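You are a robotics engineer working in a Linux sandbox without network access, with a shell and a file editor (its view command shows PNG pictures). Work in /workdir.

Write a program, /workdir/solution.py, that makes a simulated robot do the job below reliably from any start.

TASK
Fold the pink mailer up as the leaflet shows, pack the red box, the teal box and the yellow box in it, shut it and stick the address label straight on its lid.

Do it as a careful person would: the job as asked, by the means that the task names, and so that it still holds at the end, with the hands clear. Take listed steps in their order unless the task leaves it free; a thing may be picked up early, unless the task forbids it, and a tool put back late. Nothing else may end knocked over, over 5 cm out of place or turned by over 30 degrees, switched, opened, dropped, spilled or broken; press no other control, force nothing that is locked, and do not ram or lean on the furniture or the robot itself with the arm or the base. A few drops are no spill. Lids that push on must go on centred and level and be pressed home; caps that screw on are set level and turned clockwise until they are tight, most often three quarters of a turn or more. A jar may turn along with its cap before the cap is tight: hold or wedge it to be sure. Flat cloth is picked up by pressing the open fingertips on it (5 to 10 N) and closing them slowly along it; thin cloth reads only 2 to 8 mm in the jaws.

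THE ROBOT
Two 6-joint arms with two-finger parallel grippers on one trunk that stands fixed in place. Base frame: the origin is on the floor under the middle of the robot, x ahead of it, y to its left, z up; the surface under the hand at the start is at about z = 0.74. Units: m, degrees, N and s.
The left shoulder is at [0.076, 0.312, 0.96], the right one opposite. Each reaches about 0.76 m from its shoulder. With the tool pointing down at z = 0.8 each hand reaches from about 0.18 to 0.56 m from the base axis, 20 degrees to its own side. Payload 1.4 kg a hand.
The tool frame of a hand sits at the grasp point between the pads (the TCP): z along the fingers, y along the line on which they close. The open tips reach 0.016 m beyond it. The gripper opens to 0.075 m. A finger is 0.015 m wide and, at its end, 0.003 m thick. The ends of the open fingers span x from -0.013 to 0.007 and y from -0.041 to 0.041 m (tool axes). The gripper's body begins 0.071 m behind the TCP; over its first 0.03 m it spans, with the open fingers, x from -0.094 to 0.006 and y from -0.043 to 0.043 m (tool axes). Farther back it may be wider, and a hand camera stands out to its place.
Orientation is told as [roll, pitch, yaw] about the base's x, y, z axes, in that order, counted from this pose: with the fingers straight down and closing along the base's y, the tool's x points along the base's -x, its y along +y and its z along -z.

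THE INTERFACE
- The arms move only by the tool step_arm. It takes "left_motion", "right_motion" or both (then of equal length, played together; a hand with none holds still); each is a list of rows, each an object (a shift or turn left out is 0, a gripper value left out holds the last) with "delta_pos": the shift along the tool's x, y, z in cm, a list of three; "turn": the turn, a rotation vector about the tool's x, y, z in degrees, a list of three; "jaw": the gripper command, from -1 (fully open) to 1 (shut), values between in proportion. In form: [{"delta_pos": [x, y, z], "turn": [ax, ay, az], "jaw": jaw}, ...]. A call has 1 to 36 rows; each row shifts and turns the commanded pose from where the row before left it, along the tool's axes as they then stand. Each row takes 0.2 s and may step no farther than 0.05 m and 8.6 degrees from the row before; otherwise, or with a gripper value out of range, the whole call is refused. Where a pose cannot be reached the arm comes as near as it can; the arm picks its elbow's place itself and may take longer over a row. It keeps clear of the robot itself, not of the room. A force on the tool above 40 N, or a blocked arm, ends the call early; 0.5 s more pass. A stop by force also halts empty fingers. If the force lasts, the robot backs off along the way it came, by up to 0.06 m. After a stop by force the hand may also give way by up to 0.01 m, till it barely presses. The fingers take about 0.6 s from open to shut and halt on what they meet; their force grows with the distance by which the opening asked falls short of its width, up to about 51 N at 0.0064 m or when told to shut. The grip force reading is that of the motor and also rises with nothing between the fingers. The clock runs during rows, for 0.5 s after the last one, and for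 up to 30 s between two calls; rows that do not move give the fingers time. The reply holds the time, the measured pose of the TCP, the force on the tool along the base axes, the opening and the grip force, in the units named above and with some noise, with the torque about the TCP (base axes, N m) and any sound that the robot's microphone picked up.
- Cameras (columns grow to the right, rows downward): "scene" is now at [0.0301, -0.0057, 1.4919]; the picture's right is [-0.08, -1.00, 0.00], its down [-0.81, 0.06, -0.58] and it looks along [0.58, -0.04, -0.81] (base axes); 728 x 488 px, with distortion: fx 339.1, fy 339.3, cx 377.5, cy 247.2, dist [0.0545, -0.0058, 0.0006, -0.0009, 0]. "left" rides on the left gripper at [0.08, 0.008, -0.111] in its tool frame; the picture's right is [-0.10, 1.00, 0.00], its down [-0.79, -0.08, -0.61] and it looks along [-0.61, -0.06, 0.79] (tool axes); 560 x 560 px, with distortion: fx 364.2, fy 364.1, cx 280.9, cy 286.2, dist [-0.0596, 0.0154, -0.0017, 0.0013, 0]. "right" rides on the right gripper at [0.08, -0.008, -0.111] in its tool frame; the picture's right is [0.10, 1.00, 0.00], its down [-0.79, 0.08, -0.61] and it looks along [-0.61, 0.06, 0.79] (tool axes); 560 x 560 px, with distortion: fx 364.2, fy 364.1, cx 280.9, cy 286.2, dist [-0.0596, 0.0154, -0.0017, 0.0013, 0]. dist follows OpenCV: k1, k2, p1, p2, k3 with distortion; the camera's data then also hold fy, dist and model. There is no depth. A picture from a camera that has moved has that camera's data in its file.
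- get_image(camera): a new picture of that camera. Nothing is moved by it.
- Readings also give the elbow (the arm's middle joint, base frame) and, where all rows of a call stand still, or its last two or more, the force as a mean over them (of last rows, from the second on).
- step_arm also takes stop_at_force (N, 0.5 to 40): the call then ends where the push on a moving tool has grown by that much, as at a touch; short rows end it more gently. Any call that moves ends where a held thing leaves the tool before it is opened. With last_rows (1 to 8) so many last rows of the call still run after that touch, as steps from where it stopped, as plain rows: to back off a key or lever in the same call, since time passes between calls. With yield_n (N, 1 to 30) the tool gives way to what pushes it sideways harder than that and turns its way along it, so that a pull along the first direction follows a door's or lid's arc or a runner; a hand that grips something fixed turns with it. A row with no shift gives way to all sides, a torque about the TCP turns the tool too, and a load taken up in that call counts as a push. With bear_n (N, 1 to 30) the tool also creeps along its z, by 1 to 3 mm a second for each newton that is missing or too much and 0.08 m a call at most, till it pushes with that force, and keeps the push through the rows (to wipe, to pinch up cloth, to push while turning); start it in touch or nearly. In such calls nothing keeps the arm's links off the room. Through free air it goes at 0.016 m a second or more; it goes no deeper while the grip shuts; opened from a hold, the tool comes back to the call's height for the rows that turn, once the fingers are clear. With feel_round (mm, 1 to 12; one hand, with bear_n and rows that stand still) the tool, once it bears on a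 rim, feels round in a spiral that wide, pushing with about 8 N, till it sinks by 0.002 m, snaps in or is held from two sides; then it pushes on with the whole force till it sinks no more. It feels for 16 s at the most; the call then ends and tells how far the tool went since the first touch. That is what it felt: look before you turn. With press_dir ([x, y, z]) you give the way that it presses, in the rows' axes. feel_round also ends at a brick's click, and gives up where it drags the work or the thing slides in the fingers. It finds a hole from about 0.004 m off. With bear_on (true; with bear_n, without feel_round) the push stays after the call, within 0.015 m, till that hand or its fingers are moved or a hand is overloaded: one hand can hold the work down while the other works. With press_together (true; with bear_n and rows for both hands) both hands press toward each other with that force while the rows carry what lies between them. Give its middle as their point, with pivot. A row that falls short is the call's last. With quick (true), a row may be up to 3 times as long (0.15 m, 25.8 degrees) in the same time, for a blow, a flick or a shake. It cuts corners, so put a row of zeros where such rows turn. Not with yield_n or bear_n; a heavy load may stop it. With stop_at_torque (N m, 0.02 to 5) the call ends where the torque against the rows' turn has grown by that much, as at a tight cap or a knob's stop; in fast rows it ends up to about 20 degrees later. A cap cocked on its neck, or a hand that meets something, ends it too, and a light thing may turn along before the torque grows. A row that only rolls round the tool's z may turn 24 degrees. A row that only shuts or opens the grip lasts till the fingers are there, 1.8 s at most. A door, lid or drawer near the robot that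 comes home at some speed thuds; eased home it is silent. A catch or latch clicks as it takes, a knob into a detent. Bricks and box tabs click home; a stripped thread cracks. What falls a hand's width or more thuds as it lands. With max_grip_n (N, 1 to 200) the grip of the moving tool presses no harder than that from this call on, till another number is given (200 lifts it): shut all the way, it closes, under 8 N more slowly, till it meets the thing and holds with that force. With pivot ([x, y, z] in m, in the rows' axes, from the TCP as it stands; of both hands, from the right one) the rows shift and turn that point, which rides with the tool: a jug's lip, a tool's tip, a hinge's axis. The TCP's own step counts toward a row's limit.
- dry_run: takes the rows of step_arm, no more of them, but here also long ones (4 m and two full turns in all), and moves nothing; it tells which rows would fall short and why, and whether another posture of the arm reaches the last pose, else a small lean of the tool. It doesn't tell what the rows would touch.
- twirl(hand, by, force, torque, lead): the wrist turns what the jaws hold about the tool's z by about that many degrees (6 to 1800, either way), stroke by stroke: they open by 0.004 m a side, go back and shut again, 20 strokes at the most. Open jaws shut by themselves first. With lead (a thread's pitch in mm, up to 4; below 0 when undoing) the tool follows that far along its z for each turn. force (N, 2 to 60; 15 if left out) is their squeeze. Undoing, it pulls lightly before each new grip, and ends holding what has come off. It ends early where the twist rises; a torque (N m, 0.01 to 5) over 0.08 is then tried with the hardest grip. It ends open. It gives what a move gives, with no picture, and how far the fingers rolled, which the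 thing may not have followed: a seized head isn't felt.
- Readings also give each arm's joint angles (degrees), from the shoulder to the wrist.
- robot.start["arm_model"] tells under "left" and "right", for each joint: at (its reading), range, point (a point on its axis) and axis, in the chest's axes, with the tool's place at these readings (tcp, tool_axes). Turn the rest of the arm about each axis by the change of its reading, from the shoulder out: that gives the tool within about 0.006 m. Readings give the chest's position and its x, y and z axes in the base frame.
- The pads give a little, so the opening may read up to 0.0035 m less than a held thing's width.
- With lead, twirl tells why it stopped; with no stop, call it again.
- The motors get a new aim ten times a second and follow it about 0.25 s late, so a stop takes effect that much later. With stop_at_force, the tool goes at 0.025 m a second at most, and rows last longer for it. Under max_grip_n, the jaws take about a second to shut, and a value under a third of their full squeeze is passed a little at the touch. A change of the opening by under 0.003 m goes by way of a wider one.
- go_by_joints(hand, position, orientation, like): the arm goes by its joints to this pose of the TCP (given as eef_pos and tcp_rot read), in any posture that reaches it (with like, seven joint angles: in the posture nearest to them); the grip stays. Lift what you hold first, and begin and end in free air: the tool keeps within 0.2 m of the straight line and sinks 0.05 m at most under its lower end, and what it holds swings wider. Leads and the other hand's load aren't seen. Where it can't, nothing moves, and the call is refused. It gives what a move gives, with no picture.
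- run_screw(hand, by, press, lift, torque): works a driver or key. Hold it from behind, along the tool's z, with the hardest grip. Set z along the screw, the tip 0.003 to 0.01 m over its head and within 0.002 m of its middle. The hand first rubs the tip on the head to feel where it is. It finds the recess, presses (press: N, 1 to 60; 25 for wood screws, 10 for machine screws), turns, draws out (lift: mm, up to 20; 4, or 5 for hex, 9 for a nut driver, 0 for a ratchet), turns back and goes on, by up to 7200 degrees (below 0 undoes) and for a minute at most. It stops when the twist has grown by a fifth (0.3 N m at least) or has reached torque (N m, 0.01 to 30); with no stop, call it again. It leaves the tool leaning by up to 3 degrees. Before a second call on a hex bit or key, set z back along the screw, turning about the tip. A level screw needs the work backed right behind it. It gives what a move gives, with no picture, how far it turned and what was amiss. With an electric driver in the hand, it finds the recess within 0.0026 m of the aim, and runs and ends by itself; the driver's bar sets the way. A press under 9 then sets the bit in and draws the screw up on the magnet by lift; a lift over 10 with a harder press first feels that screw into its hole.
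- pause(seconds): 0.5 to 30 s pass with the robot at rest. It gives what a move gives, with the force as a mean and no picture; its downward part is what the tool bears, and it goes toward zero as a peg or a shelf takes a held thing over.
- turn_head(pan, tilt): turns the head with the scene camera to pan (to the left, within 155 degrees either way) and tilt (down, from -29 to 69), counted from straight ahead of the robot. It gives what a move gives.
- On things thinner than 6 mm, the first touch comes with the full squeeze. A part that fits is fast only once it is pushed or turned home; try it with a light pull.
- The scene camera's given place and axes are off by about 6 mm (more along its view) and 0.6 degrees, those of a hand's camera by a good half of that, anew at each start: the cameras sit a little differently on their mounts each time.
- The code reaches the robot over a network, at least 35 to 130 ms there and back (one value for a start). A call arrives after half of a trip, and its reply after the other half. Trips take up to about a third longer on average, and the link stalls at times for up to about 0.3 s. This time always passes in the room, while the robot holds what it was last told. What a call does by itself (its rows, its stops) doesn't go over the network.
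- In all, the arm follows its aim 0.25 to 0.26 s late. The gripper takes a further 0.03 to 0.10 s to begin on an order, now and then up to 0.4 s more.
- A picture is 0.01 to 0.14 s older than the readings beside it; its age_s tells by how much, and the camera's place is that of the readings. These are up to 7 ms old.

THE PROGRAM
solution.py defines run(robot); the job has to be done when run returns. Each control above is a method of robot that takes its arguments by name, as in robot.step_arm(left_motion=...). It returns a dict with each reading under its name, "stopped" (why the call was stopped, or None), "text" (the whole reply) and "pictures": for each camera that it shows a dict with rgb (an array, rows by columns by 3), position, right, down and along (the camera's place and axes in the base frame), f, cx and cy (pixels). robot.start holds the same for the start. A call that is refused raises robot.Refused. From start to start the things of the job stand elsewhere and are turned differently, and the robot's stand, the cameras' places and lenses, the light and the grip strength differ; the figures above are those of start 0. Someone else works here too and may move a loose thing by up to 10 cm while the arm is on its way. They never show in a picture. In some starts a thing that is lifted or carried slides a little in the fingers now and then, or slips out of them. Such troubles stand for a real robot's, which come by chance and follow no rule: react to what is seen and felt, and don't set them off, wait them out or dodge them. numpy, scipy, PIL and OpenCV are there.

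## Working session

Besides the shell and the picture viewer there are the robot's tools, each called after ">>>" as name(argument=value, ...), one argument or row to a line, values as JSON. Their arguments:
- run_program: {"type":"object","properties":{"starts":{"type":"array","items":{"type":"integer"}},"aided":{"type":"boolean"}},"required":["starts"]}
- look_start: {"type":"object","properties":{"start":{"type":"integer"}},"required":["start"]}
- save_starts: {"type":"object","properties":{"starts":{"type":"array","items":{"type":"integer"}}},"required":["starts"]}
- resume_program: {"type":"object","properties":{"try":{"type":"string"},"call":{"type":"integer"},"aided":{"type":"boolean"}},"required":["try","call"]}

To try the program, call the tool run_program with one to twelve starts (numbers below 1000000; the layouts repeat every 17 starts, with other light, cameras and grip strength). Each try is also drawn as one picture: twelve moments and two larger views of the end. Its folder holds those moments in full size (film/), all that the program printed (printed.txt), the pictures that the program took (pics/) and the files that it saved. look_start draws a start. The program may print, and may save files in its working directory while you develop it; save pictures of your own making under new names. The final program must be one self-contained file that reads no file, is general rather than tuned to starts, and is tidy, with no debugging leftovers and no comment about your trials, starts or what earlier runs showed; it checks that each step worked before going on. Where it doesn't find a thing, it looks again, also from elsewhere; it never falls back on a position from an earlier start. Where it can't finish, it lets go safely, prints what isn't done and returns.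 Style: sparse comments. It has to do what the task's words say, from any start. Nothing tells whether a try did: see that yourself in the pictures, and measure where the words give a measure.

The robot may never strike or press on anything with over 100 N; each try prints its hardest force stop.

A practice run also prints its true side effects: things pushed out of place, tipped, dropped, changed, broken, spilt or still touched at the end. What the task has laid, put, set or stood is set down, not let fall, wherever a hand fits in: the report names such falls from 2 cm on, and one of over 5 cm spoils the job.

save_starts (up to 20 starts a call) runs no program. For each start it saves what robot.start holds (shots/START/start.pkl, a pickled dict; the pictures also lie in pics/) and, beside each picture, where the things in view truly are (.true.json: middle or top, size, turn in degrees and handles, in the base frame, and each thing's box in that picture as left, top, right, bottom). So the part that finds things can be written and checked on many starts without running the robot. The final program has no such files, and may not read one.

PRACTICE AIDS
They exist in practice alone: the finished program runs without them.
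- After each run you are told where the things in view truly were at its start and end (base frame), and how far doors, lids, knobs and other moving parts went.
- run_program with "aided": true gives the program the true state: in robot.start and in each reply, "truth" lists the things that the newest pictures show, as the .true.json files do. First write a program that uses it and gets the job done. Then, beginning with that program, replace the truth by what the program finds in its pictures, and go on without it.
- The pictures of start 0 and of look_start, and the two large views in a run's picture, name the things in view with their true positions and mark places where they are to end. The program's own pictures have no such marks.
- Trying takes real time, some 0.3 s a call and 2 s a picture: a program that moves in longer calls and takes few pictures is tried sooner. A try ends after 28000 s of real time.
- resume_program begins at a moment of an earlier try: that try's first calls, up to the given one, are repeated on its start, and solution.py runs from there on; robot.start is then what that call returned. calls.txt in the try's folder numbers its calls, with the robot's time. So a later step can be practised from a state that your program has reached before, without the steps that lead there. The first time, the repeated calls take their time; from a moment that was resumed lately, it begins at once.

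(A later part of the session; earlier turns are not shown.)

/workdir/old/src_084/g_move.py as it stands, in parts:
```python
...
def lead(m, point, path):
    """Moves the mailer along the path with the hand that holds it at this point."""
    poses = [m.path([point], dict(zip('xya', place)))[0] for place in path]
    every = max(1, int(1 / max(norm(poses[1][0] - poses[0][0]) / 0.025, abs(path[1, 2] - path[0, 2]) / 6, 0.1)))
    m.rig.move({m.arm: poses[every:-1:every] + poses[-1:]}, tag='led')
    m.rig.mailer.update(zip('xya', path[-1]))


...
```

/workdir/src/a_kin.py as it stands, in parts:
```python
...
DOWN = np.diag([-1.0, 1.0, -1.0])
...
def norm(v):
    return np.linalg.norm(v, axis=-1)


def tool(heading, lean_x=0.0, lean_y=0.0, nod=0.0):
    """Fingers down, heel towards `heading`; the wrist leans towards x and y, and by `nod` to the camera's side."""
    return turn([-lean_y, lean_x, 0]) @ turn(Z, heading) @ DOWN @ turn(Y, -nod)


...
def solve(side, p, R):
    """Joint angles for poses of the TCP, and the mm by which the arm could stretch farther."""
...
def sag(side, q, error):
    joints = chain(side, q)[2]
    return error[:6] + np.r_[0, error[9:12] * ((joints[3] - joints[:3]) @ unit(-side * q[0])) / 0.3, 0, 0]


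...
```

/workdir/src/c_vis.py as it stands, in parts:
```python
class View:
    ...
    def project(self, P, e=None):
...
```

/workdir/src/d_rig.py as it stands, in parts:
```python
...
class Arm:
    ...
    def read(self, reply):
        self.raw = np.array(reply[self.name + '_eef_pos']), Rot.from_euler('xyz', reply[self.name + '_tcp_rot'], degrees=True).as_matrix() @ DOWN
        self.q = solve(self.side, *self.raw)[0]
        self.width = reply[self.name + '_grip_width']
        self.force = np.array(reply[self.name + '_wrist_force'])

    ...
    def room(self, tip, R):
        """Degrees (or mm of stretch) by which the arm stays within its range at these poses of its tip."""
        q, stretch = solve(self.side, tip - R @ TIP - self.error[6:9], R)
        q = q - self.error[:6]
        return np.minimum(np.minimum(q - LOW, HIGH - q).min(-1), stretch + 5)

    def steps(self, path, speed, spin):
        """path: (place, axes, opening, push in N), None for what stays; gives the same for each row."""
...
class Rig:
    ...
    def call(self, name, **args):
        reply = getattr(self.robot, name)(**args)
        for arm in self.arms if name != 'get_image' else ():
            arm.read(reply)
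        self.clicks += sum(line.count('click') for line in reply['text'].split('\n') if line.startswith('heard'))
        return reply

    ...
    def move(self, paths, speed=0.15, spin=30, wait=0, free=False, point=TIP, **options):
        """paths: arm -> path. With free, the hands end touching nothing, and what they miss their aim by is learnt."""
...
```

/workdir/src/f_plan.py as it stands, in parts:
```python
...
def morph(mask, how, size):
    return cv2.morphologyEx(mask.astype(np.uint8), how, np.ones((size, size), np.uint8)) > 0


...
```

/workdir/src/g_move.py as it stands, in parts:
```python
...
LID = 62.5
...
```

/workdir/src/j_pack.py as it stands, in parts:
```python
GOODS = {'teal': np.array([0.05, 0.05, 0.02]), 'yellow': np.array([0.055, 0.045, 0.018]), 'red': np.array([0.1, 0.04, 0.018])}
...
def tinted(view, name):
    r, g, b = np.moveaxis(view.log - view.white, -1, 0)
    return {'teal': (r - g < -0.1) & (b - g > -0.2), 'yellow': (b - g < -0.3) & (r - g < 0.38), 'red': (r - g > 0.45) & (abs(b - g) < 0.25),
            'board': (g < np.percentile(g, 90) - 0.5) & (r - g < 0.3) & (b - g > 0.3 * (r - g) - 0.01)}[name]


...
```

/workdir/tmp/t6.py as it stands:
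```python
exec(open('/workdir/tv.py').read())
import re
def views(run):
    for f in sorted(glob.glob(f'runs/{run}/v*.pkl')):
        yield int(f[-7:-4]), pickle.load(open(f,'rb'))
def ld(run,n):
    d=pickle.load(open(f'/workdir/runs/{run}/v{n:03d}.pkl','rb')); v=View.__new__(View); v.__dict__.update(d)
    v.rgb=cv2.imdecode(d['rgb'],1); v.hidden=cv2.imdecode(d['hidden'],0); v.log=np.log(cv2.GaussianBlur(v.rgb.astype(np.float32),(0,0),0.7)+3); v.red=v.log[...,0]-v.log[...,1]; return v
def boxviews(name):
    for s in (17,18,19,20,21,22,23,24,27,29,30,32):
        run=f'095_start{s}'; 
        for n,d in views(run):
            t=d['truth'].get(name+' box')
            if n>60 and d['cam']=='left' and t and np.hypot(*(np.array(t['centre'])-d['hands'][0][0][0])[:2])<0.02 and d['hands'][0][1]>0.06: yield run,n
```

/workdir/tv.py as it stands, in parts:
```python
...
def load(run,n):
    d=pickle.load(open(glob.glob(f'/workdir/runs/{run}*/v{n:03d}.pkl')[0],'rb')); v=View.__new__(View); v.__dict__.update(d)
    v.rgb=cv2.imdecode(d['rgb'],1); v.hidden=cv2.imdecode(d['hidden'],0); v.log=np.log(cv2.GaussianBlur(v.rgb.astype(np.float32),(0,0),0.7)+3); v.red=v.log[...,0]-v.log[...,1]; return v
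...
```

View /workdir/tmp/a.png

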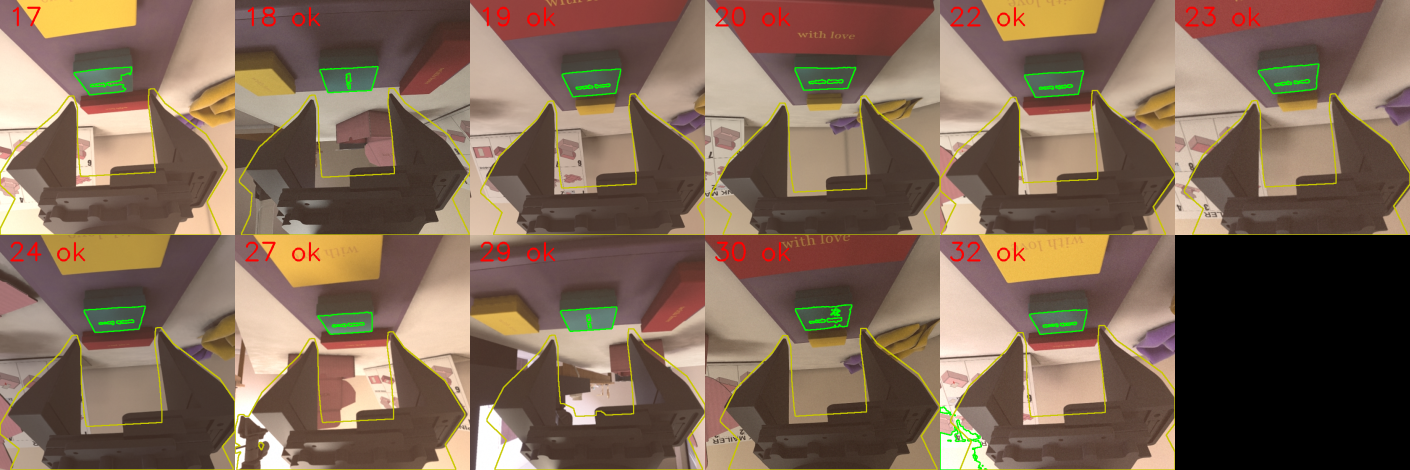

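```bash
cd /workdir && p(){ echo "## $1"; sed -n "$2p" runs/095_start$1/log.txt | grep -v '^   look\|^==\|miss ' | cut -c1-125; }; p 21 305,309; p 19 408,414; p 23 286,303;  cat > tmp/t7.py <<'E'
exec(open('/workdir/tmp/t6.py').read())
np.set_printoptions(precision=2)
for name in GOODS:
  seen=set(); A=[];B=[]
  for run,n in boxviews(name):
    if run in seen: continue
    seen.add(run); v=ld(run,n); c=v.log-v.white; m=morph(tinted(v,name)&(v.hidden==0),cv2.MORPH_OPEN,3); m[300:]=0
    k=cv2.connectedComponentsWithStats(m.astype(np.uint8)); uv=v.project(np.array(v.truth[name+' box']['centre'])); i=1+np.argmin(norm(k[3][1:]-uv)-np.sqrt(k[2][1:,4]))
    h=cv2.fillConvexPoly(np.zeros_like(v.hidden),cv2.convexHull(np.argwhere(k[1]==i)[:,::-1].astype(np.int32)),1)>0
    f=lambda m:np.r_[np.percentile((c[...,0]-c[...,1])[m],[10,90]),np.percentile((c[...,2]-c[...,1])[m],[10,90]),np.percentile(c[...,1][m],[10,90])]
    A.append(f(h))
    if name=='teal': print(run[9:],f(h),f(morph(h,cv2.MORPH_DILATE,41)&~morph(h,cv2.MORPH_DILATE,11)&(v.hidden==0)))
  print(name,np.min(A,0),np.max(A,0))
E
python tmp/t7.py
```

```text
## 21
-- pack the teal box 
   ways 0 0 63.75
box teal [476.4 252.1 87.4] 10 41.33 50 (0, 0, 0, 40)
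   ** moved teal box [-26 -15 0]
## 19
   packed 315
-- pack the yellow box 
   ways 0 0 55.25
box yellow [543.1 312 79.5] 10 55.25 55 (0, 0, 0, 40)
## 23
-- pack the yellow box 
   ways 0 0 49.23
box yellow [653.1 143.4 -13.8] 10 13.92 45 (0, 0, 0, 40)
   seen [-1.4 -0.5 101.3] 0.01
down     l c [262 263 17] d [4 -1 2] w 68.6 F [1 0 1] | M393,-123,0 LID-13
   ** moved yellow box [7 -5 0]
grip     l c [262 263 17] d [5 -1 2] w 53.8 F [-1 0 2] | M393,-123,0 LID-13
lifted   l c [259 264 77] d [0 0 0] w 74.9 F [1 -2 -1] | M393,-123,0 LID-13
-- pack the yellow box 1
   ways 0 0 49.23
box yellow [664.4 138.5 76.9] 10 1.89 55 (0, 0, 0, 40)
!! room left -28 None
!! room left -31 None
   >> ['stopped in row 4 (left hand): the arm was blocked; the commanded pose is now the measured one']
TROUBLE stopped in row 4 (left hand): the arm was blocked; the commanded pose is now the measured one M393,-123,0 LID-13
!! room left -6 None
17 [-0.24 -0.09 -0.04  0.01 -0.85 -0.63] [-0.01  0.48 -0.06  0.11 -1.35 -0.69]
18 [-0.33 -0.13 -0.01  0.04 -0.74 -0.44] [-0.    0.14 -0.05  0.14 -1.05 -0.03]
19 [-0.26 -0.12 -0.04  0.   -0.76 -0.61] [-0.04  0.18 -0.38  0.11 -1.01 -0.62]
20 [-0.24 -0.1  -0.05  0.   -0.82 -0.67] [ 0.04  0.17 -0.34  0.1  -1.15 -0.65]
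22 [-0.27 -0.12 -0.03  0.   -0.93 -0.74] [-0.02  0.44 -0.07  0.12 -1.42 -0.85]
23 [-0.27 -0.12 -0.02  0.03 -0.73 -0.55] [-0.04  0.19 -0.33  0.12 -1.01 -0.61]
24 [-0.27 -0.12 -0.01  0.02 -0.76 -0.58] [-0.02  0.43 -0.07  0.12 -1.25 -0.73]
27 [-0.27 -0.11 -0.01  0.03 -0.82 -0.54] [ 0.07  0.42 -0.07  0.13 -1.31 -0.7 ]
29 [-0.33 -0.15 -0.02  0.03 -0.52 -0.35] [-0.03  0.13 -0.07  0.11 -0.97  0.02]
30 [-0.24 -0.1  -0.05  0.01 -0.86 -0.66] [-0.    0.19 -0.34  0.11 -1.12 -0.7 ]
32 [-0.27 -0.12 -0.04  0.   -0.69 -0.52] [-0.03  0.45 -0.11  0.1  -1.2  -0.6 ]
teal [-0.33 -0.15 -0.05  0.   -0.93 -0.74] [-0.24 -0.09 -0.01  0.04 -0.52 -0.35]
yellow [ 0.12  0.16 -0.72 -0.47 -1.03 -0.41] [ 0.22  0.24 -0.64 -0.34 -0.74 -0.09]
red [ 0.46  0.57 -0.09  0.01 -1.35 -1.08] [ 0.56  0.75 -0.03  0.05 -1.13 -0.87]
```

```bash
cd /workdir && p(){ echo "## $1"; sed -n "$2p" runs/095_start$1/log.txt | grep -v '^   look\|^==' | cut -c1-135; }; p 19 460,479; p 30 308,314; p 32 222,238
```

```text
## 19
led      l c [-99 -70 41] d [1 0 1] w 1.5 F [0 2 -1] | M333,-4,0 BW89
led      l c [-99 -70 41] d [1 0 0] w 1.5 F [-1 1 -2] | M333,-5,0/1 BW89
led      l c [-99 -70 41] d [2 -1 1] w 1.5 F [1 -1 -1] | M333,-5,0/1 BW89
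   miss left [-8.6 3.8 -3.9] [0.8 -1.1 -1.6]
   ways 0 7 13.09
   miss right [-28.4 -8.4 -13.5] [-0.6 -0.5 0.6]
   peek 120 r [-0.7 0.4 -0.1] e [0 0 1.3 0 -0.2 0] 165 0.82 | M332,-5,0
   miss right [-11.4 -9.4 28.5] [-5.7 -8 31.2]
TROUBLE the hand met something M339,1,1 BW89 LID-21
   miss right [-8.7 -7.7 15.3] [-0.3 1.5 -0.8]
-- fold the left wing 1
   ways 0 7 11.66
   miss right [-29.7 -12 -15.5] [0 -0.6 0.1]
   peek 122 r [-1.6 -1.4 -0.4] e [0.1 0.1 -1.6 -0.1 0 0] 122 0.81 | M339,1,1
   miss right [-10.1 -9.8 -2.2] [-1 -1.1 2.4]
clamp    r c [-60 -56 34] d [-1 -5 -1] w 0 F [-1 0 0] | M349,3,5 BW89
TROUBLE the fingers missed the card M349,3,5 BW89
## 30
grip     l c [36 280 17] d [0 2 -1] w 54.1 F [-1 0 2] | M434,-118,0 BW86 LIW85 LWT96
lifted   l c [36 282 75] d [0 0 0] w 54.1 F [-1 0 -1] | M434,-118,0 BW86 LIW85 LWT96 LID-12
   ways 0 0 56.43
   >> ['stopped in row 8 (left hand): the held thing left the tool; the commanded pose is now the measured one']
   ** moved yellow box [-32 -123 -10]
   miss left [-7.9 -1.4 -8.5] [-0.5 0.8 -1.1]
## 32
top      r c [0 -87 63] d [-4 0 -2] w 0 F [0 0 10] | M400,-108,1 BW83 FW84 LID-19 RIW98 RWT82
top      r c [0 -87 63] d [-4 4 -4] w 0 F [-2 -1 15] | M400,-108,1 BW84 FW84 LID-19 RIW94 RWT85
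top      r c [-28 -87 63] d [-7 1 -3] w 0 F [1 1 16] | M400,-108,1 BW84 FW84 LID-19 RIW93 RWT86
top      r c [22 -87 63] d [-5 3 -4] w 0 F [0 0 18] | M400,-108,1 BW84 FW84 LID-19 RWT87 TF3
   clicks 0
-- roll the right wall 1
   ways 1 0 20
   miss left [3.6 -7.1 5.8] [0.2 0.6 0.3]
   peek 75 l [-2.3 -8.4 1.1] e [0.1 0.3 3.4 0 -0.2 0] 96 0.91 | M400,-108,1
clamp    l c [-62 45 29] d [0 -3 3] w 1.1 F [-1 2 0] | M394,-112,0/1 BW84 LOW3 RIW93 RWT86
   miss right [3 5.6 6.2] [-0.2 -1.1 0.1]
   peek 76 r [-8.5 -2.5 -0.3] e [0.3 0.1 2 0.2 -0.1 0] 92 0.93 | M395,-112,0/1
   >> ['heard: click, click']
clamp    r c [22 -92 35] d [1 -2 0] w 8.1 F [-2 3 3] | M398,-113,0/2 LOW3
```

```bash
cd /workdir && cat > w.py <<'E'
import sys,re
run,s,step=sys.argv[1:4]; k=int(sys.argv[4]) if len(sys.argv)>4 else 0
L=open(f'/workdir/runs/{run}_start{s}/log.txt').read().split('\n-- '); B=[b for b in L if b.startswith(step)][k]
keep=sys.argv[5].split(',') if len(sys.argv)>5 else None
print('##',s,step,k)
for l in B.split('\n')[1:]:
    t=l.split()[0] if l.split() else ''
    if t in ('led','look','peek','miss','ways','goal','carry','!!') or keep and t not in keep+['TROUBLE','>>','==']: continue
    l=re.sub(r' (LID|TF)-?\d+','',l); l=re.sub(r'M-?\d+,-?\d+,-?\d+','',l); l=re.sub(r'== .*view \d+','==',l); print(re.sub(r' +',' ',l.replace(' | ',' ').replace(' c [',' [').replace('] d [','][').replace(' w ',' ').replace(' F [',' ['))[:120])
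E
python w.py 095 20 'roll the right' 0 | tail -19; python w.py 095 24 'roll the right' 0 | tail -18;  python w.py 095 18 'roll the left' 0 | tail -17
```

```text
side r [-24 -197 75][0 3 1] 0 [0 0 0] /20 FW75 LFE97 LOW18 LWT2
side r [-24 -183 103][1 1 0] 0 [1 -1 -1] /20 FW75 LFE97 LOW18 LWT2 RIW4 ROW7 RWT4
side r [-24 -162 126][1 0 0] 0 [1 -1 -1] /20 FW75 LFE97 LOW18 LWT2 RBE84 RIW10 ROW15 RWT10
side r [-23 -119 149][3 1 0] 0 [2 -3 0] /20 FW75 LFE97 LOW18 LWT2 RBE84 RIW10 ROW39 RWT10
side r [-21 -114 119][1 -1 -2] 29.7 [1 0 1] /12 FW76 LFE97 LOW12 RBE84 RIW5 ROW61 RWT6
side r [-20 -101 88][0 -1 -2] 50 [0 0 0] /5 FW79 LFE97 LOW6 RIW4 ROW86 RWT5
side r [-19 -75 67][4 -3 -2] 48.3 [0 -2 2] /1 FW87 LFE97 LOW6 RBE96 RFE115 RIW12 RWT48
side r [-20 -71 54][3 1 1] 46.2 [1 -2 0] /1 LFE97 LOW6 RBE95 RFE101 RIW21 RWT72
side r [-21 -73 42][2 5 3] 39.4 [2 -1 1] /1 LFE97 LOW6 RIW46 RWT74
side r [-22 -78 30][2 4 0] 28.6 [0 0 1] /1 LFE97 LOW6 RIW77 RWT72
side r [-22 -83 18][1 4 0] 21.6 [0 0 2] /1 LFE97 LOW6 RIW96 RWT70
sq r [-22 -88 14][0 5 0] 12.7 [0 1 2] /1 LFE97 LOW6 RIW105 RWT70
sq r [-22 -88 14][0 4 0] 7.8 [0 1 1] /1 LFE97 LOW6 RIW108 RWT70
sq r [-22 -88 14][-1 3 -1] 5.4 [-1 2 1] /1 LFE97 LOW6 RIW110 RWT71
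sq r [-22 -88 6][-2 4 4] 6.2 [-3 1 15] LFE97 LOW6 RIW109 RWT71
sq r [-22 -88 6][-3 4 3] 6.2 [-2 1 22] LFE97 LOW6 RIW108 RWT72
off r [-20 -71 125][2 -2 -1] 46.2 [0 0 -1] LFE97 LOW6 RIW63 ROW50 RWT39
 clicks 0
== FW78 RIW63 ROW50 RWT39 
side r [-25 -187 103][0 2 1] 0 [0 -1 -1] /18 FW76 LOW16 RIW4 ROW9 RWT5
side r [-25 -166 126][1 -1 1] 0 [-1 -1 -1] /18 FW76 LOW16 RBE83 RIW9 ROW16 RWT10
side r [-24 -123 148][2 -1 0] 0 [1 -1 1] /17 FW75 LOW16 RBE83 RIW9 ROW40 RWT9
side r [-22 -119 119][2 -3 1] 29.9 [1 -1 1] /10 FW76 LOW10 RBE83 RIW6 ROW61 RWT7
side r [-21 -105 88][-1 -1 1] 49.6 [1 -1 1] /3 FW79 LOW4 RIW5 ROW84 RWT6
side r [-21 -79 67][0 -1 1] 48.1 [0 -1 1] /2 LOW4 RBE93 RFE102 RIW12 RWT50
side r [-21 -75 54][0 -1 3] 46.1 [0 -1 1] /2 LOW4 RBE96 RFE97 RIW20 RWT70
side r [-22 -77 42][1 1 4] 39.3 [1 -1 2] /2 LOW4 RBE96 RFE93 RIW52 RWT66
side r [-23 -82 30][1 3 4] 29.4 [2 0 2] /2 LOW4 RIW78 RWT66
side r [-23 -87 18][0 4 3] 22.4 [1 -1 2] /2 LOW4 RIW99 RWT64
sq r [-23 -92 14][-1 3 4] 13.1 [1 0 2] /2 LOW4 RIW111 RWT62
sq r [-23 -92 14][-1 1 3] 8.2 [0 1 2] /2 LOW4 RIW116 RWT63
sq r [-23 -92 14][-1 1 3] 5.4 [-1 0 2] /2 LOW4 RIW117 RWT63
sq r [-23 -92 6][-1 1 10] 6 [-3 -1 18] /2 LOW4 RIW117 RWT63
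sq r [-23 -92 6][-2 1 9] 6 [-1 -1 24] /2 LOW4 RIW116 RWT64
off r [-21 -75 125][-1 -1 0] 46.2 [-1 0 -1] /2 LOW4 RIW68 ROW51 RWT35
 clicks 0
== FW76 RIW68 ROW51 RWT35 
side l [-19 70 54][3 2 4] 46.3 [-3 1 2] LFE93 LIW10 LWT75
side l [-20 72 42][4 0 4] 39.3 [-2 1 1] LFE93 LIW12 LWT101
side l [-20 76 30][5 -3 9] 29.4 [-3 0 3] LIW31 LWT103
side l [-20 82 17][5 -3 7] 22.6 [1 -1 1] LIW57 LWT102
sq l [-20 87 13][6 -4 10] 14.6 [1 -1 5] LIW79
 >> ['stopped in row 3 (left hand): the held thing left the tool; the commanded pose is now the measured one']
sq l [-14 86 24][0 0 0] 7.8 [0 -1 0] LIW104 LWT74
sq l [-20 87 13][6 -3 10] 5.5 [3 0 3] /1 LIW112 LWT69
sq l [-20 87 5][6 -3 15] 6 [0 0 13] LIW111 LWT69
sq l [-20 87 5][5 -4 12] 6.2 [-1 0 18] LIW99 LWT82
off l [-19 70 124][0 2 -4] 45.8 [-1 -1 -1] LIW95 LWT84
top r [1 89 64][-10 -17 -36] 0 [1 1 0] BW86 LIW95 LWT84
top r [1 89 64][-19 -30 -63] 0 [-2 -2 1] BW86 LIW95 LWT84
top r [-27 89 64][-12 -19 -44] 0 [0 -1 0] BW86 LIW95 LWT84
top r [23 89 64][-14 -22 -44] 0 [-2 -2 1] /7 BW86 LIW95 LWT84
 clicks 0
== 
```

```bash
cd /workdir && cat > ww.py <<'E'
import sys,re,glob
for d in sorted(glob.glob(f'/workdir/runs/{sys.argv[1]}_*')):
    for b in open(d+'/log.txt').read().split('\n-- '):
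        if not b.startswith('roll the') or (len(sys.argv)>2 and b.split('\n')[0].strip()[-1].isdigit()): continue
        S=b[9].upper(); out=[]
        for l in b.split('\n')[1:]:
            t=l.split()[0] if l.split() else ''
            g=lambda k:(re.search(k+r'(-?\d+)',l) or [0,'90'])[1]
            if t in('side','sq','top','off','tap'):
                x=f"{g(S+'IW')}/{g(S+'WT')}"
                if t=='off' and not out: out.append('BW'+(re.search(r'BW(\d+)',l) or [0,'?'])[1]); continue
                out.append(t[:2].replace('si','')+x)
            elif 'click' in l and t=='>>': out.append('*'*l.count('click'))
            elif t=='TROUBLE': out.append('TR')
        k=[i for i,x in enumerate(out) if x[0].isdigit()]
        out=[x for i,x in enumerate(out) if i not in k[:-5]]
        print(d[-2:],S,b.split('\n')[0][-1],' '.join(out))
E
python ww.py 095 first; grep -n "^LAG\|^STIFF" src/a_kin.py
```

```text
17 R   BW? 12/46 10/83 16/102 41/103 60/102 sq79/90 sq93/87 sq93/90 sq90/90 ** sq90/90 of90/90
17 L   BW? 13/28 11/66 11/102 31/104 59/103 sq70/96 sq105/73 sq108/72 sq108/73 ** sq90/90 of90/90
18 R   BW? 13/46 11/77 20/94 38/102 60/102 sq79/90 sq90/90 ** sq90/90 of90/90
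18 L   11/44 10/75 12/101 31/103 57/102 sq79/90 sq104/74 sq112/69 sq111/69 sq99/82 of95/84 to95/84 to95/84 to95/84 to95/84
19 R   BW? 13/46 26/67 42/77 62/86 79/90 sq90/82 sq105/74 sq106/74 sq106/75 sq104/76 of102/77 to93/86 ** to90/90
19 L   BW? 12/49 10/72 11/100 33/104 54/103 sq79/90 sq94/85 sq95/86 ** sq90/90 of90/90
20 R   BW? 12/48 21/72 46/74 77/72 96/70 sq105/70 sq108/70 sq110/71 sq109/71 sq108/72 of63/39
21 R   BW? 12/46 12/72 12/100 33/102 58/102 sq82/87 sq105/73 sq108/72 ** sq90/90 of90/90
21 L   11/48 10/77 10/102 33/103 58/102 sq84/84 ** sq90/90 sq90/90 of90/90
22 R   BW? 14/39 13/69 28/83 47/90 71/90 sq86/83 sq105/73 sq108/72 ** sq90/90 of90/87
22 L   BW? 2/109 5/108 12/102 13/102 14/101 sq13/102 sq13/102 sq13/103 sq13/103 TR
23 R   BW? 13/51 12/78 29/90 46/100 64/100 sq90/82 sq104/74 sq109/71 sq96/84 ** sq90/90 of90/90
23 L   11/47 10/80 13/101 35/103 57/103 sq86/84 sq104/74 sq108/72 sq108/72 sq96/84 ** of90/90
24 R   BW? 12/50 20/70 52/66 78/66 99/64 sq111/62 sq116/63 sq117/63 sq117/63 sq116/64 of68/35
27 R   BW? 11/52 15/73 26/86 50/90 67/93 sq102/77 sq98/81 sq99/82 sq98/82 ** sq90/90 of90/87
27 L   11/51 10/85 16/98 41/99 63/99 sq90/79 sq105/74 sq104/77 sq103/77 ** sq90/90 TR
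29 R   BW? 14/46 14/74 41/78 67/80 86/80 sq90/80 sq106/73 sq105/75 sq105/76 sq94/86 of98/82 to94/85 ** to90/90
29 L   BW? 12/41 11/71 11/98 26/101 55/100 sq68/98 sq79/90 sq82/86 sq83/86 sq83/86 of46/55
30 R   BW? 13/47 12/76 24/90 37/102 58/103 sq78/90 sq99/76 sq110/70 ** sq90/90 of90/90
30 L   12/44 11/74 11/97 25/103 55/103 sq96/77 sq104/74 sq108/72 sq108/72 sq101/80 of96/84 ** to85/96
32 R   BW? 13/44 15/74 40/76 65/80 90/79 sq94/79 sq106/73 sq107/74 sq106/74 sq104/76 of103/76 to98/82 to94/85 to93/86 to90/87
22:STIFF = np.array([80, 80, 80, 10, 10, 10.0])
23:LAG = np.array([0.23, 0.85, 0.6, 0.52, 0.53, 0.47])
```

```bash
cd /workdir && cat > bw.py <<'E'
import sys,re,glob
for d in sorted(glob.glob(f'/workdir/runs/{sys.argv[1]}_*')):
    out=[]
    for b in open(d+'/log.txt').read().split('\n-- '):
        h=b.split('\n')[0]
        if h.startswith('roll the left') or h.startswith('roll the right wall 1'): break
        seq=[(l.split()[0],int(m[1])) for l in b.split('\n')[1:] for m in [re.search(r' BW(-?\d+)',l)] if m and l.split()[0] not in('led','==')]
        if h.startswith('fold the back'): seq=[x for x in seq if x[0]=='over'][-1:]+seq[-1:] if any(x[0]=='over' for x in seq) else []
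        if h.startswith('roll'): seq=seq[:3]
        if seq and not h.startswith(('cre','rai')): out.append(h.split()[2][0].upper()+':'+' '.join(f'{t[0]}{v}' for t,v in seq))
    print(d[-2:],'  '.join(out))
E
python bw.py 095; python w.py 095 24 'fold the back' 0 bear,gone,over,swing | tail -9;  python w.py 095 24 'roll the right' 0 | head -4; python w.py 095 29 'roll the left' 0 sq
```

```text
17 B:o81 b58  B:o164 b90  L:c83 c84 e80 e82 b82  R:c83 c83 e62 e63  R:c67 c65 u92
18 B:o167 b88  L:c83 e82 e83  R:c83 c83 e48 e60  R:c63 c62 u92
19 B:o88 o88  B:o162 b88  L:c82 c83 e83 e84  R:c82 c81 e57 e66  R:c69 c67 r86
20 B:o155 b84  L:c75 c75 c76 c74 e121 e83 b83  L:c80 c77 e62 e62 b62  R:c64 c66 e51 e59  R:c62 c64 c63
21 B:o91 l59  B:o167 b91  L:c84 c83 e80 e84  R:c83 c83 c82 c82 e61 e63  R:c66 c64 r88
22 B:o164 b87  L:c83 c82 e58 e65  R:c74 c75 e60 e62  R:c65 c61 r85
23 B:o160 b87  L:c79 c80 e75 e75  L:c77 e76 e75 b75  R:c76 e63 e66  R:c67 c66 u92
24 B:o155 b83  L:c74 c74 e61 e61  R:c64 c66 e56 e61  R:c62 c60 r81
27 B:o153 b85  L:c77 c77 e67 e68  R:c69 c76 c76 c75 c75 e53 e60  R:c64 c66 c60
29 B:o155 b84  L:c74 c74 e63 e63  R:c65 e66 e64  R:c66 c65 u92
30 B:o160 l87  L:c80 c82 e71 e71  R:c73 c74 e53 e63  R:c64 c64 u92
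32 B:o72 b64  B:o156 b85  L:c77 c76 e56 e62 b63  R:c65 e47 e63  R:c64 c62 r83
bear r [20 -25 34][5 0 -4] 0 [5 -1 5] BW133 FW49
gone l [-152 -58 110][3 2 1] 0 [1 0 1] BW130 FW48
over r [11 -25 18][2 -2 2] 0 [2 0 9] BW144 FW48 LBE-4 RBE-4
over r [10 -25 14][2 -2 5] 0 [1 0 13] BW146 FW48 LBE-9 RBE-9
over r [10 -25 14][2 -3 3] 0 [0 0 16] BW149 FW48 LBE-15 RBE-15
over r [10 -25 14][1 -3 2] 0 [0 0 17] BW151 FW48 LBE-20 RBE-20
over r [10 -25 14][1 -3 0] 0 [0 0 19] BW153 FW48 LBE-25 RBE-25
over r [10 -25 14][1 -3 -1] 0 [-1 1 20] BW155 FW48 LBE-30 RBE-30
== RBE-12 
## 24 roll the right 0
clamp l [-59 52 29][-1 -3 2] 1.2 [-1 1 1] /1 BW62 FW86
clamp r [45 -92 42][-5 -7 -1] 1.5 [-2 1 2] /1 BW60 FW87 RBE83
upright r [24 -93 31][-4 -6 2] 2 [0 2 7] /2 RBE83
## 29 roll the left 0
sq l [-23 90 16][8 -5 12] 14.9 [2 -1 3] LIW68 LWT98
sq l [-23 90 16][7 -6 12] 12.7 [0 1 2] LIW79
sq l [-23 90 16][7 -6 12] 12.2 [0 1 3] LIW82 LWT86
sq l [-23 90 8][7 -6 18] 12.4 [1 0 15] LIW83 LWT86
sq l [-23 90 8][6 -5 15] 12.2 [-1 0 21] LIW83 LWT86
== 
```

```bash
cd /workdir && python w.py 095 18 'fold the back' 0 over; python w.py 095 22 'roll the left' 0 side,clamp,upright | cut -c1-90 | sed -n '1,3p;8,13p'; cat src/a_kin.py src/b_model.py src/c_vis.py src/d_rig.py > solution.py; cat >> solution.py <<'E'
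import pickle
def note(*a): pass
def run(robot):
    rig = Rig(robot); out = []; ch = np.random.RandomState(1)
    def gbj(arm, p, R):
        r = rig.call('go_by_joints', hand=arm.name, position=list(map(float, p)), orientation=list(map(float, Rot.from_matrix(R @ DOWN.T).as_euler('xyz', degrees=True))), like=list(last[0][arm.name + '_joint angles']))
        return r
    last = [robot.start]
    for rnd in range(2):
        for arm in rig.arms:
            t0 = last[0]['clock']; r = gbj(arm, *arm.sent); last[0] = r
            print(arm.name, round(r['clock'] - t0, 1), np.round(arm.q - solve(arm.side, *arm.sent)[0], 2), [l[:150] for l in r['text'].split('\n') if not l.startswith(('clock', 'left_', 'right_', 'chest', 'head', 'left j', 'right j'))])
        for k in range(9):
            paths = {}
            for arm in rig.arms:
                while True:
                    p = ch.uniform([0.28, 0.16, 0.93], [0.5, 0.33, 1.0]) * [1, arm.side, 1]; R = tool(ch.uniform(-70, 70), ch.uniform(-35, 35), ch.uniform(-35, 35))
                    if min(arm.room(a, b) for a, b, *_ in arm.steps([(p, R)], 0.2, 38)) > 12: break
                paths[arm] = [(p, R, 0.03)]
            rig.move(paths, speed=0.22, spin=40)
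            for arm in rig.arms: out.append((rnd, arm.side, arm.q, arm.want, arm.lead, solve(arm.side, *arm.sent)[0]))
        last[0] = rig.call('pause', seconds=0.5)
    pickle.dump(out, open('sag.pkl', 'wb'))
E
sed -n '/^def chain/,/^def solve/p' src/a_kin.py
```

```text
## 18 fold the back 0
over r [8 -23 18][5 -3 6] 0 [2 0 12] BW148 FW49 LBE-10 RBE-10
over r [7 -23 13][5 -3 8] 0 [3 -2 18] BW151 FW49 LBE-18 RBE-18
over r [7 -23 13][5 -3 6] 0 [2 -2 17] BW153 FW49 LBE-25 RBE-25
over r [7 -23 13][4 -3 3] 0 [1 0 20] BW157 FW49 LBE-32 RBE-32
over r [7 -23 13][2 -3 0] 0 [1 0 21] BW160 FW49 LBE-44 RBE-44
over r [7 -23 13][1 -4 -5] 0 [0 -1 21] BW167 FW49 LBE-68 RBE-68
== RBE-36 
## 22 roll the left 0
clamp r [-58 -45 32][0 0 1] 1.3 [0 -1 0] /1 BW84 LBE75 RWT87
clamp r [-58 -55 32][-1 0 0] 1.3 [-1 0 0] BW84 RWT87
side l [-27 167 131][-13 4 -9] 0 [0 2 -1] /23 BW90 LBE76 LIW12 LOW8 LWT12 RWT87
side l [-26 124 154][-11 2 -13] 0 [-3 1 0] /22 BW89 LBE77 LIW16 LOW15 LWT43 RWT87
side l [-24 120 124][-8 3 -14] 29.8 [0 1 0] /16 LBE78 LIW15 LOW24 LWT66 RWT87
side l [-22 106 93][-8 2 -15] 50.5 [1 0 2] /9 LBE81 LIW14 LOW40 LWT79 RWT87
side l [-21 80 72][-4 11 -6] 48.3 [-3 6 9] /2 LBE87 LIW2 LOW51 LWT109 RWT87
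side l [-22 76 59][-3 15 -2] 45.8 [-3 5 5] /2 LBE93 LIW5 LOW47 LWT108 RWT87
def chain(side, q):
    """Pose of the TCP and the places of the joints (side: 1 left, -1 right)."""
    a, b, c, d, e, f = np.radians(q)
    u = unit(-side * q[0])
    n = np.array([-u[1], u[0], 0.0])
    fore = b + c - np.pi / 2
    pitch = fore + d
    joints = [shoulder(side) + 0.02 * u]
    for length, slope in ((UPPER, b - np.pi / 2), (FORE, fore - KNEE), (LINK, pitch)):
        joints.append(joints[-1] + length * (np.cos(slope) * u - np.sin(slope) * Z))
    back = -np.sin(pitch) * u - np.cos(pitch) * Z
    z = np.sin(e) * (np.cos(pitch) * u - np.sin(pitch) * Z) - side * np.cos(e) * n
    x = np.cos(f) * back - side * np.sin(f) * np.cross(z, back)
    R = np.array([x, np.cross(z, x), z]).T
    return joints[3] + R @ WRIST, R, np.array(joints)


def solve(side, p, R):
```

>>> resume_program(
  try="092_start0",
  call=1,
)

```text
start 0: the program crashed; ended at 1 s after 0 calls; force stops 0; side effects: none; picture: runs/096_start0/film.png
truly, at the start (base frame, m): pink mailer middle [0.481, -0.059, 0.741], turned -115.0 degrees; red box middle [0.594, 0.277, 0.759], turned -89.0 degrees; pink mailer inside top [0.485, -0.061, 0.742], turned -115.0 degrees; teal box middle [0.509, 0.276, 0.76], turned -89.0 degrees; yellow box middle [0.424, 0.275, 0.759], turned -89.0 degrees; address label middle [0.445, -0.393, 0.815], turned -78.0 degrees; pink mailer right front ear middle [0.356, -0.125, 0.741], turned to -0.0 degrees (shut 90.0, open 0.0); pink mailer front wall middle [0.403, -0.022, 0.741], turned to 0.0 degrees (shut 90.0, open 0.0); pink mailer right outer wall middle [0.429, -0.169, 0.741], turned to -0.0 degrees (shut 90.0, open 0.0); pink mailer right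 wall top middle [0.415, -0.2, 0.741], turned to 0.0 degrees (shut 90.0, open 0.0); pink mailer right inner wall middle [0.401, -0.229, 0.741], turned to 0.0 degrees (shut 90.0, open 0.0); pink mailer right back ear middle [0.51, -0.198, 0.741], turned to 0.0 degrees (shut 90.0, open 0.0); pink mailer left front ear middle [0.452, 0.08, 0.741], turned to -0.0 degrees (shut 90.0, open 0.0); pink mailer back wall middle [0.56, -0.096, 0.741], turned to -0.0 degrees (shut 90.0, open 0.0); pink mailer left outer wall middle [0.533, 0.051, 0.741], turned to -0.0 degrees (shut 90.0, open 0.0); pink mailer left wall top middle [0.548, 0.081, 0.741], turned to 0.0 degrees (shut 90.0, open 0.0)
truly, at the end (base frame, m): pink mailer middle [0.481, -0.059, 0.741], turned -115.0 degrees; red box middle [0.594, 0.277, 0.759], turned -89.0 degrees; pink mailer inside top [0.485, -0.061, 0.742], turned -115.0 degrees; teal box middle [0.509, 0.276, 0.76], turned -89.0 degrees; yellow box middle [0.424, 0.275, 0.759], turned -89.0 degrees; address label middle [0.445, -0.393, 0.815], turned -78.0 degrees; pink mailer right front ear middle [0.356, -0.125, 0.741], turned to -0.0 degrees (shut 90.0, open 0.0); pink mailer front wall middle [0.403, -0.022, 0.741], turned to 0.0 degrees (shut 90.0, open 0.0); pink mailer right outer wall middle [0.429, -0.169, 0.741], turned to -0.0 degrees (shut 90.0, open 0.0); pink mailer right wall top middle [0.415, -0.2, 0.741], turned to 0.0 degrees (shut 90.0, open 0.0); pink mailer right inner wall middle [0.401, -0.229, 0.741], turned to 0.0 degrees (shut 90.0, open 0.0); pink mailer right back ear middle [0.51, -0.198, 0.741], turned to 0.0 degrees (shut 90.0, open 0.0); pink mailer left front ear middle [0.452, 0.08, 0.741], turned to -0.0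 degrees (shut 90.0, open 0.0); pink mailer back wall middle [0.56, -0.096, 0.741], turned to -0.0 degrees (shut 90.0, open 0.0); pink mailer left outer wall middle [0.533, 0.051, 0.741], turned to -0.0 degrees (shut 90.0, open 0.0); pink mailer left wall top middle [0.548, 0.081, 0.741], turned to 0.0 degrees (shut 90.0, open 0.0)
truly, parts that move: pink mailer right front ear turns from 90 (shut) to 0 (open) degrees: -0 at the start, -0 to -0 on the way, -0 at the end; pink mailer front wall turns from 90 (shut) to 0 (open) degrees: 0 at the start, 0 to 0 on the way, 0 at the end; pink mailer right outer wall turns from 90 (shut) to 0 (open) degrees: -0 at the start, -0 to -0 on the way, -0 at the end; pink mailer right wall top turns from 90 (shut) to 0 (open) degrees: 0 at the start, 0 to 0 on the way, 0 at the end; pink mailer right inner wall turns from 90 (shut) to 0 (open) degrees: 0 at the start, 0 to 0 on the way, 0 at the end; pink mailer right back ear turns from 90 (shut) to 0 (open) degrees: 0 at the start, 0 to 0 on the way, 0 at the end; pink mailer left front ear turns from 90 (shut) to 0 (open) degrees: -0 at the start, -0 to -0 on the way, -0 at the end; pink mailer back wall turns from 90 (shut) to 0 (open) degrees: -0 at the start, -0 to -0 on the way, -0 at the end
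Traceback (most recent call last):
  File "solution.py", line 636, in run
    rig = Rig(robot); out = []; ch = np.random.RandomState(1)
  File "solution.py", line 528, in __init__
    self.table = Table(0.19, [])
                 ^^^^^
NameError: name 'Table' is not defined. Did you mean: 'TABLE'?
```

```bash
cd /workdir && echo "Table = lambda *a: None" >> solution.py; cat > ew.py <<'E'
import sys,re,glob
for d in sorted(glob.glob(f'/workdir/runs/{sys.argv[1]}_*')):
    out=[]
    for b in open(d+'/log.txt').read().split('\n-- '):
        h=b.split('\n')[0]
        if 'ears' not in h: continue
        S=h.split()[2][0].upper(); g=lambda l,k:(re.search(S+k+r'(-?\d+)',l) or [0,'90'])[1]; L=b.split('\n')
        e=[l for l in L if l.startswith('ear ')]; end=[l for l in L if l.startswith('==')]; lk=[l for l in L if l.startswith('   look')]
        if e and end: out.append(S+' '+g(e[0],'BE')+re.search(r' d (\[.*?\])',e[0])[1].replace(' ',',')+' '+g(e[-1],'FE')+'>'+g(end[0],'BE')+'/'+g(end[0],'FE')+'~'+g(lk[-1].split('|')[0],'BE')+'/'+g(lk[-1].split('|')[0],'FE'))
    print(d[-2:],' | '.join(out))
E
python ew.py 095
```

```text
17 L 172[3,-3,2] 172>90/90~87/86 | R 172[2,1,2] 172>90/90~91/86
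18 L 172[2,1,2] 172>90/90~83/86 | R 172[7,2,3] 172>90/90~91/86
19 L 172[5,-4,0] 172>90/90~92/86 | R 157[3,0,13] 172>90/90~85/86
20 L 5[27,11,2] 172>90/90~3/-1 | L 172[2,-2,2] 172>90/90~81/86 | R 172[5,0,5] 172>90/90~90/86
21 L 172[2,1,8] 172>90/90~92/86 | R 171[9,1,6] 172>90/90~92/86
22 L 148[3,-5,-5] 172>90/90~78/86 | R 172[2,1,3] 172>90/90~93/86
23 L 5[9,-6,9] 172>90/90~7/0 | L 172[1,-4,2] 172>90/90~83/86 | R 172[4,0,6] 172>90/90~91/86
24 L 172[6,3,5] 172>90/90~81/86 | R 172[7,0,7] 172>90/90~90/86
27 L 172[4,1,3] 172>90/90~92/86 | R 172[8,2,5] 172>90/90~86/86
29 L 172[6,0,4] 172>90/90~82/86 | R 172[2,1,5] 172>90/90~91/86
30 L 172[6,-2,4] 172>90/90~93/86 | R 172[8,-1,0] 172>90/90~90/86
32 L 172[7,-2,9] 172>90/90~90/86 | R 172[5,1,4] 172>90/90~91/86
```

>>> resume_program(
  try="092_start0",
  call=1,
)

```text
start 0: the program ran to its end; ended at 53 s after 24 calls; force stops 0; side effects: none; picture: runs/097_start0/film.png
truly, at the start (base frame, m): pink mailer middle [0.481, -0.059, 0.741], turned -115.0 degrees; red box middle [0.594, 0.277, 0.759], turned -89.0 degrees; pink mailer inside top [0.485, -0.061, 0.742], turned -115.0 degrees; teal box middle [0.509, 0.276, 0.76], turned -89.0 degrees; yellow box middle [0.424, 0.275, 0.759], turned -89.0 degrees; address label middle [0.445, -0.393, 0.815], turned -78.0 degrees; pink mailer right front ear middle [0.356, -0.125, 0.741], turned to -0.0 degrees (shut 90.0, open 0.0); pink mailer front wall middle [0.403, -0.022, 0.741], turned to 0.0 degrees (shut 90.0, open 0.0); pink mailer right outer wall middle [0.429, -0.169, 0.741], turned to -0.0 degrees (shut 90.0, open 0.0); pink mailer right wall top middle [0.415, -0.2, 0.741], turned to 0.0 degrees (shut 90.0, open 0.0); pink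 mailer right inner wall middle [0.401, -0.229, 0.741], turned to 0.0 degrees (shut 90.0, open 0.0); pink mailer right back ear middle [0.51, -0.198, 0.741], turned to 0.0 degrees (shut 90.0, open 0.0); pink mailer left front ear middle [0.452, 0.08, 0.741], turned to -0.0 degrees (shut 90.0, open 0.0); pink mailer back wall middle [0.56, -0.096, 0.741], turned to -0.0 degrees (shut 90.0, open 0.0); pink mailer left outer wall middle [0.533, 0.051, 0.741], turned to -0.0 degrees (shut 90.0, open 0.0); pink mailer left wall top middle [0.548, 0.081, 0.741], turned to 0.0 degrees (shut 90.0, open 0.0)
truly, at the end (base frame, m): pink mailer middle [0.481, -0.059, 0.741], turned -115.0 degrees; red box middle [0.594, 0.277, 0.759], turned -89.0 degrees; pink mailer inside top [0.485, -0.061, 0.742], turned -115.0 degrees; teal box middle [0.509, 0.276, 0.76], turned -89.0 degrees; yellow box middle [0.424, 0.275, 0.759], turned -89.0 degrees; address label middle [0.445, -0.393, 0.815], turned -78.0 degrees; pink mailer right inner wall middle [0.401, -0.229, 0.741], turned to 0.0 degrees (shut 90.0, open 0.0); label feeder middle [0.487, -0.383, 0.777], turned -78.0 degrees; pink mailer right wall top middle [0.415, -0.2, 0.741], turned to 0.0 degrees (shut 90.0, open 0.0); purple gift board middle [0.509, 0.276, 0.745], turned -89.0 degrees; pink mailer right outer wall middle [0.429, -0.169, 0.741], turned to -0.0 degrees (shut 90.0, open 0.0); pink mailer right back ear middle [0.51, -0.198, 0.741], turned to 0.0 degrees (shut 90.0, open 0.0); pink mailer right front ear middle [0.356, -0.125, 0.741], turned to -0.0 degrees (shut 90.0, open 0.0); pink mailer left front ear middle [0.452, 0.08, 0.741], turned to -0.0 degrees (shut 90.0, open 0.0); pink mailer left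 inner wall middle [0.562, 0.111, 0.741], turned to 0.0 degrees (shut 90.0, open 0.0); pink mailer right lid wing middle [0.593, -0.229, 0.741], turned to 0.0 degrees (shut 90.0, open 0.0)
truly, parts that move: pink mailer right front ear turns from 90 (shut) to 0 (open) degrees: -0 at the start, -0 to -0 on the way, -0 at the end; pink mailer front wall turns from 90 (shut) to 0 (open) degrees: 0 at the start, 0 to 0 on the way, 0 at the end; pink mailer right outer wall turns from 90 (shut) to 0 (open) degrees: -0 at the start, -0 to -0 on the way, -0 at the end; pink mailer right wall top turns from 90 (shut) to 0 (open) degrees: 0 at the start, 0 to 0 on the way, 0 at the end; pink mailer right inner wall turns from 90 (shut) to 0 (open) degrees: 0 at the start, 0 to 0 on the way, 0 at the end; pink mailer right back ear turns from 90 (shut) to 0 (open) degrees: 0 at the start, 0 to 0 on the way, 0 at the end; pink mailer left front ear turns from 90 (shut) to 0 (open) degrees: -0 at the start, -0 to -0 on the way, -0 at the end; pink mailer back wall turns from 90 (shut) to 0 (open) degrees: -0 at the start, -0 to -0 on the way, -0 at the end
left 0.8 [ 0. -0.  0.  0.  0.  0.] []
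right 0.7 [ 0. -0.  0.  0.  0.  0.] []
left 0.8 [-0.15 -0.48  0.62 -0.48  0.7  -0.32] []
right 0.7 [-0.43  0.89 -0.71 -0.19  0.4   0.22] []
```

```bash
cd /workdir && cat > tmp/t8.py <<'E'
import pickle,numpy as np
np.set_printoptions(precision=2,suppress=True,linewidth=150)
D=pickle.load(open('runs/097_start0/sag.pkl','rb'))
for side in (1,-1):
    A=[d for d in D if d[1]==side]; q,want,lead,sent=(np.array([d[k] for d in A]) for k in (2,3,4,5)); e=q-sent
    for j in range(6):
        X=np.c_[np.ones(len(e)),lead[:,j]]; c=np.linalg.lstsq(X,e[:,j],rcond=None)[0]; r=e[:,j]-X@c
        print(side,j,c,'sd',r.std().round(2),'halves',r[:9].mean().round(2),r[9:].mean().round(2))
E
python tmp/t8.py; grep -n "out of reach" runs/095_start17/log.txt runs/095_start19/log.txt | head -2 | cut -c1-260; sed -n 163,167p runs/095_start17/log.txt | cut -c1-100;  sed -n 208,213p runs/095_start19/log.txt | cut -c1-200
```

```text
1 0 [-0.09 -0.29] sd 0.2 halves -0.05 0.05
1 1 [-0.09 -0.68] sd 0.27 halves -0.04 0.04
1 2 [ 0.09 -0.79] sd 0.32 halves 0.08 -0.08
1 3 [ 0.16 -0.52] sd 0.4 halves -0.03 0.03
1 4 [-0.   -0.59] sd 0.17 halves -0.09 0.09
1 5 [-0.13 -0.41] sd 0.27 halves -0.08 0.08
-1 0 [-0.09 -0.34] sd 0.2 halves -0.06 0.06
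-1 1 [-0.   -0.66] sd 0.28 halves 0.02 -0.02
-1 2 [ 0.14 -0.58] sd 0.42 halves 0.04 -0.04
-1 3 [-0.08 -0.44] sd 0.46 halves 0.01 -0.01
-1 4 [-0.01 -0.53] sd 0.14 halves 0.01 -0.01
-1 5 [-0.09 -0.44] sd 0.21 halves -0.05 0.05
runs/095_start17/log.txt:168:   >> ['left hand out of reach, approached as far as the arm can: row 22 (row 22: the arm would meet the other arm; short by 0.008 m and 3.0 degrees)']
runs/095_start19/log.txt:147:   >> ['right hand out of reach, approached as far as the arm can: row 21 (row 21: the arm would meet the other arm; short by 0.011 m and 3.0 degrees)']
led      r c [-43 -101 39] d [6 5 4] w 1.6 F [1 0 1] | M424,-84,99 BW84 LID-14 RBE-30
   look 61 s [-4.6 15.6 1] LBE-33 LFE-5 RBE-73 RFE1 B84 F-2 F48 LID-15 172 0.7 | M421,-71,101 
   look 62 s [-5.2 15.9 0.6] LBE-30 LFE-1 RBE-31 RFE4 B81 F-0 F47 LID-11 192 0.75 | M421,-71,101 BW8
   ways 2 2 11.29
!! route left 19 2 [0 18] -4.41 -4.41 74.05 44.54 29.41
   >> ['right hand out of reach, approached as far as the arm can: row 21 (row 21: the arm would meet the other arm; short by 0.021 m and 5.0 degrees)']
TROUBLE a pose was out of reach M411,-20,-98 FW52 RFE-6
!! room right -17 None
   >> ['right hand out of reach, approached as far as the arm can: row 10 (row 10: joint 4 at its end (1 is at the shoulder); short by 0.027 m and 5.0 degrees)', 'the right forearm leant on something,
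!! route left 26 3 [1 18] 78 13.11 96.05 18.69 11.89
   >> ['left hand out of reach, approached as far as the arm can: row 3 (row 3: the arm would meet the other arm; short by 0.029 m and 3.0 degrees)', 'the left upper arm leant on something, up to 5 N'
```

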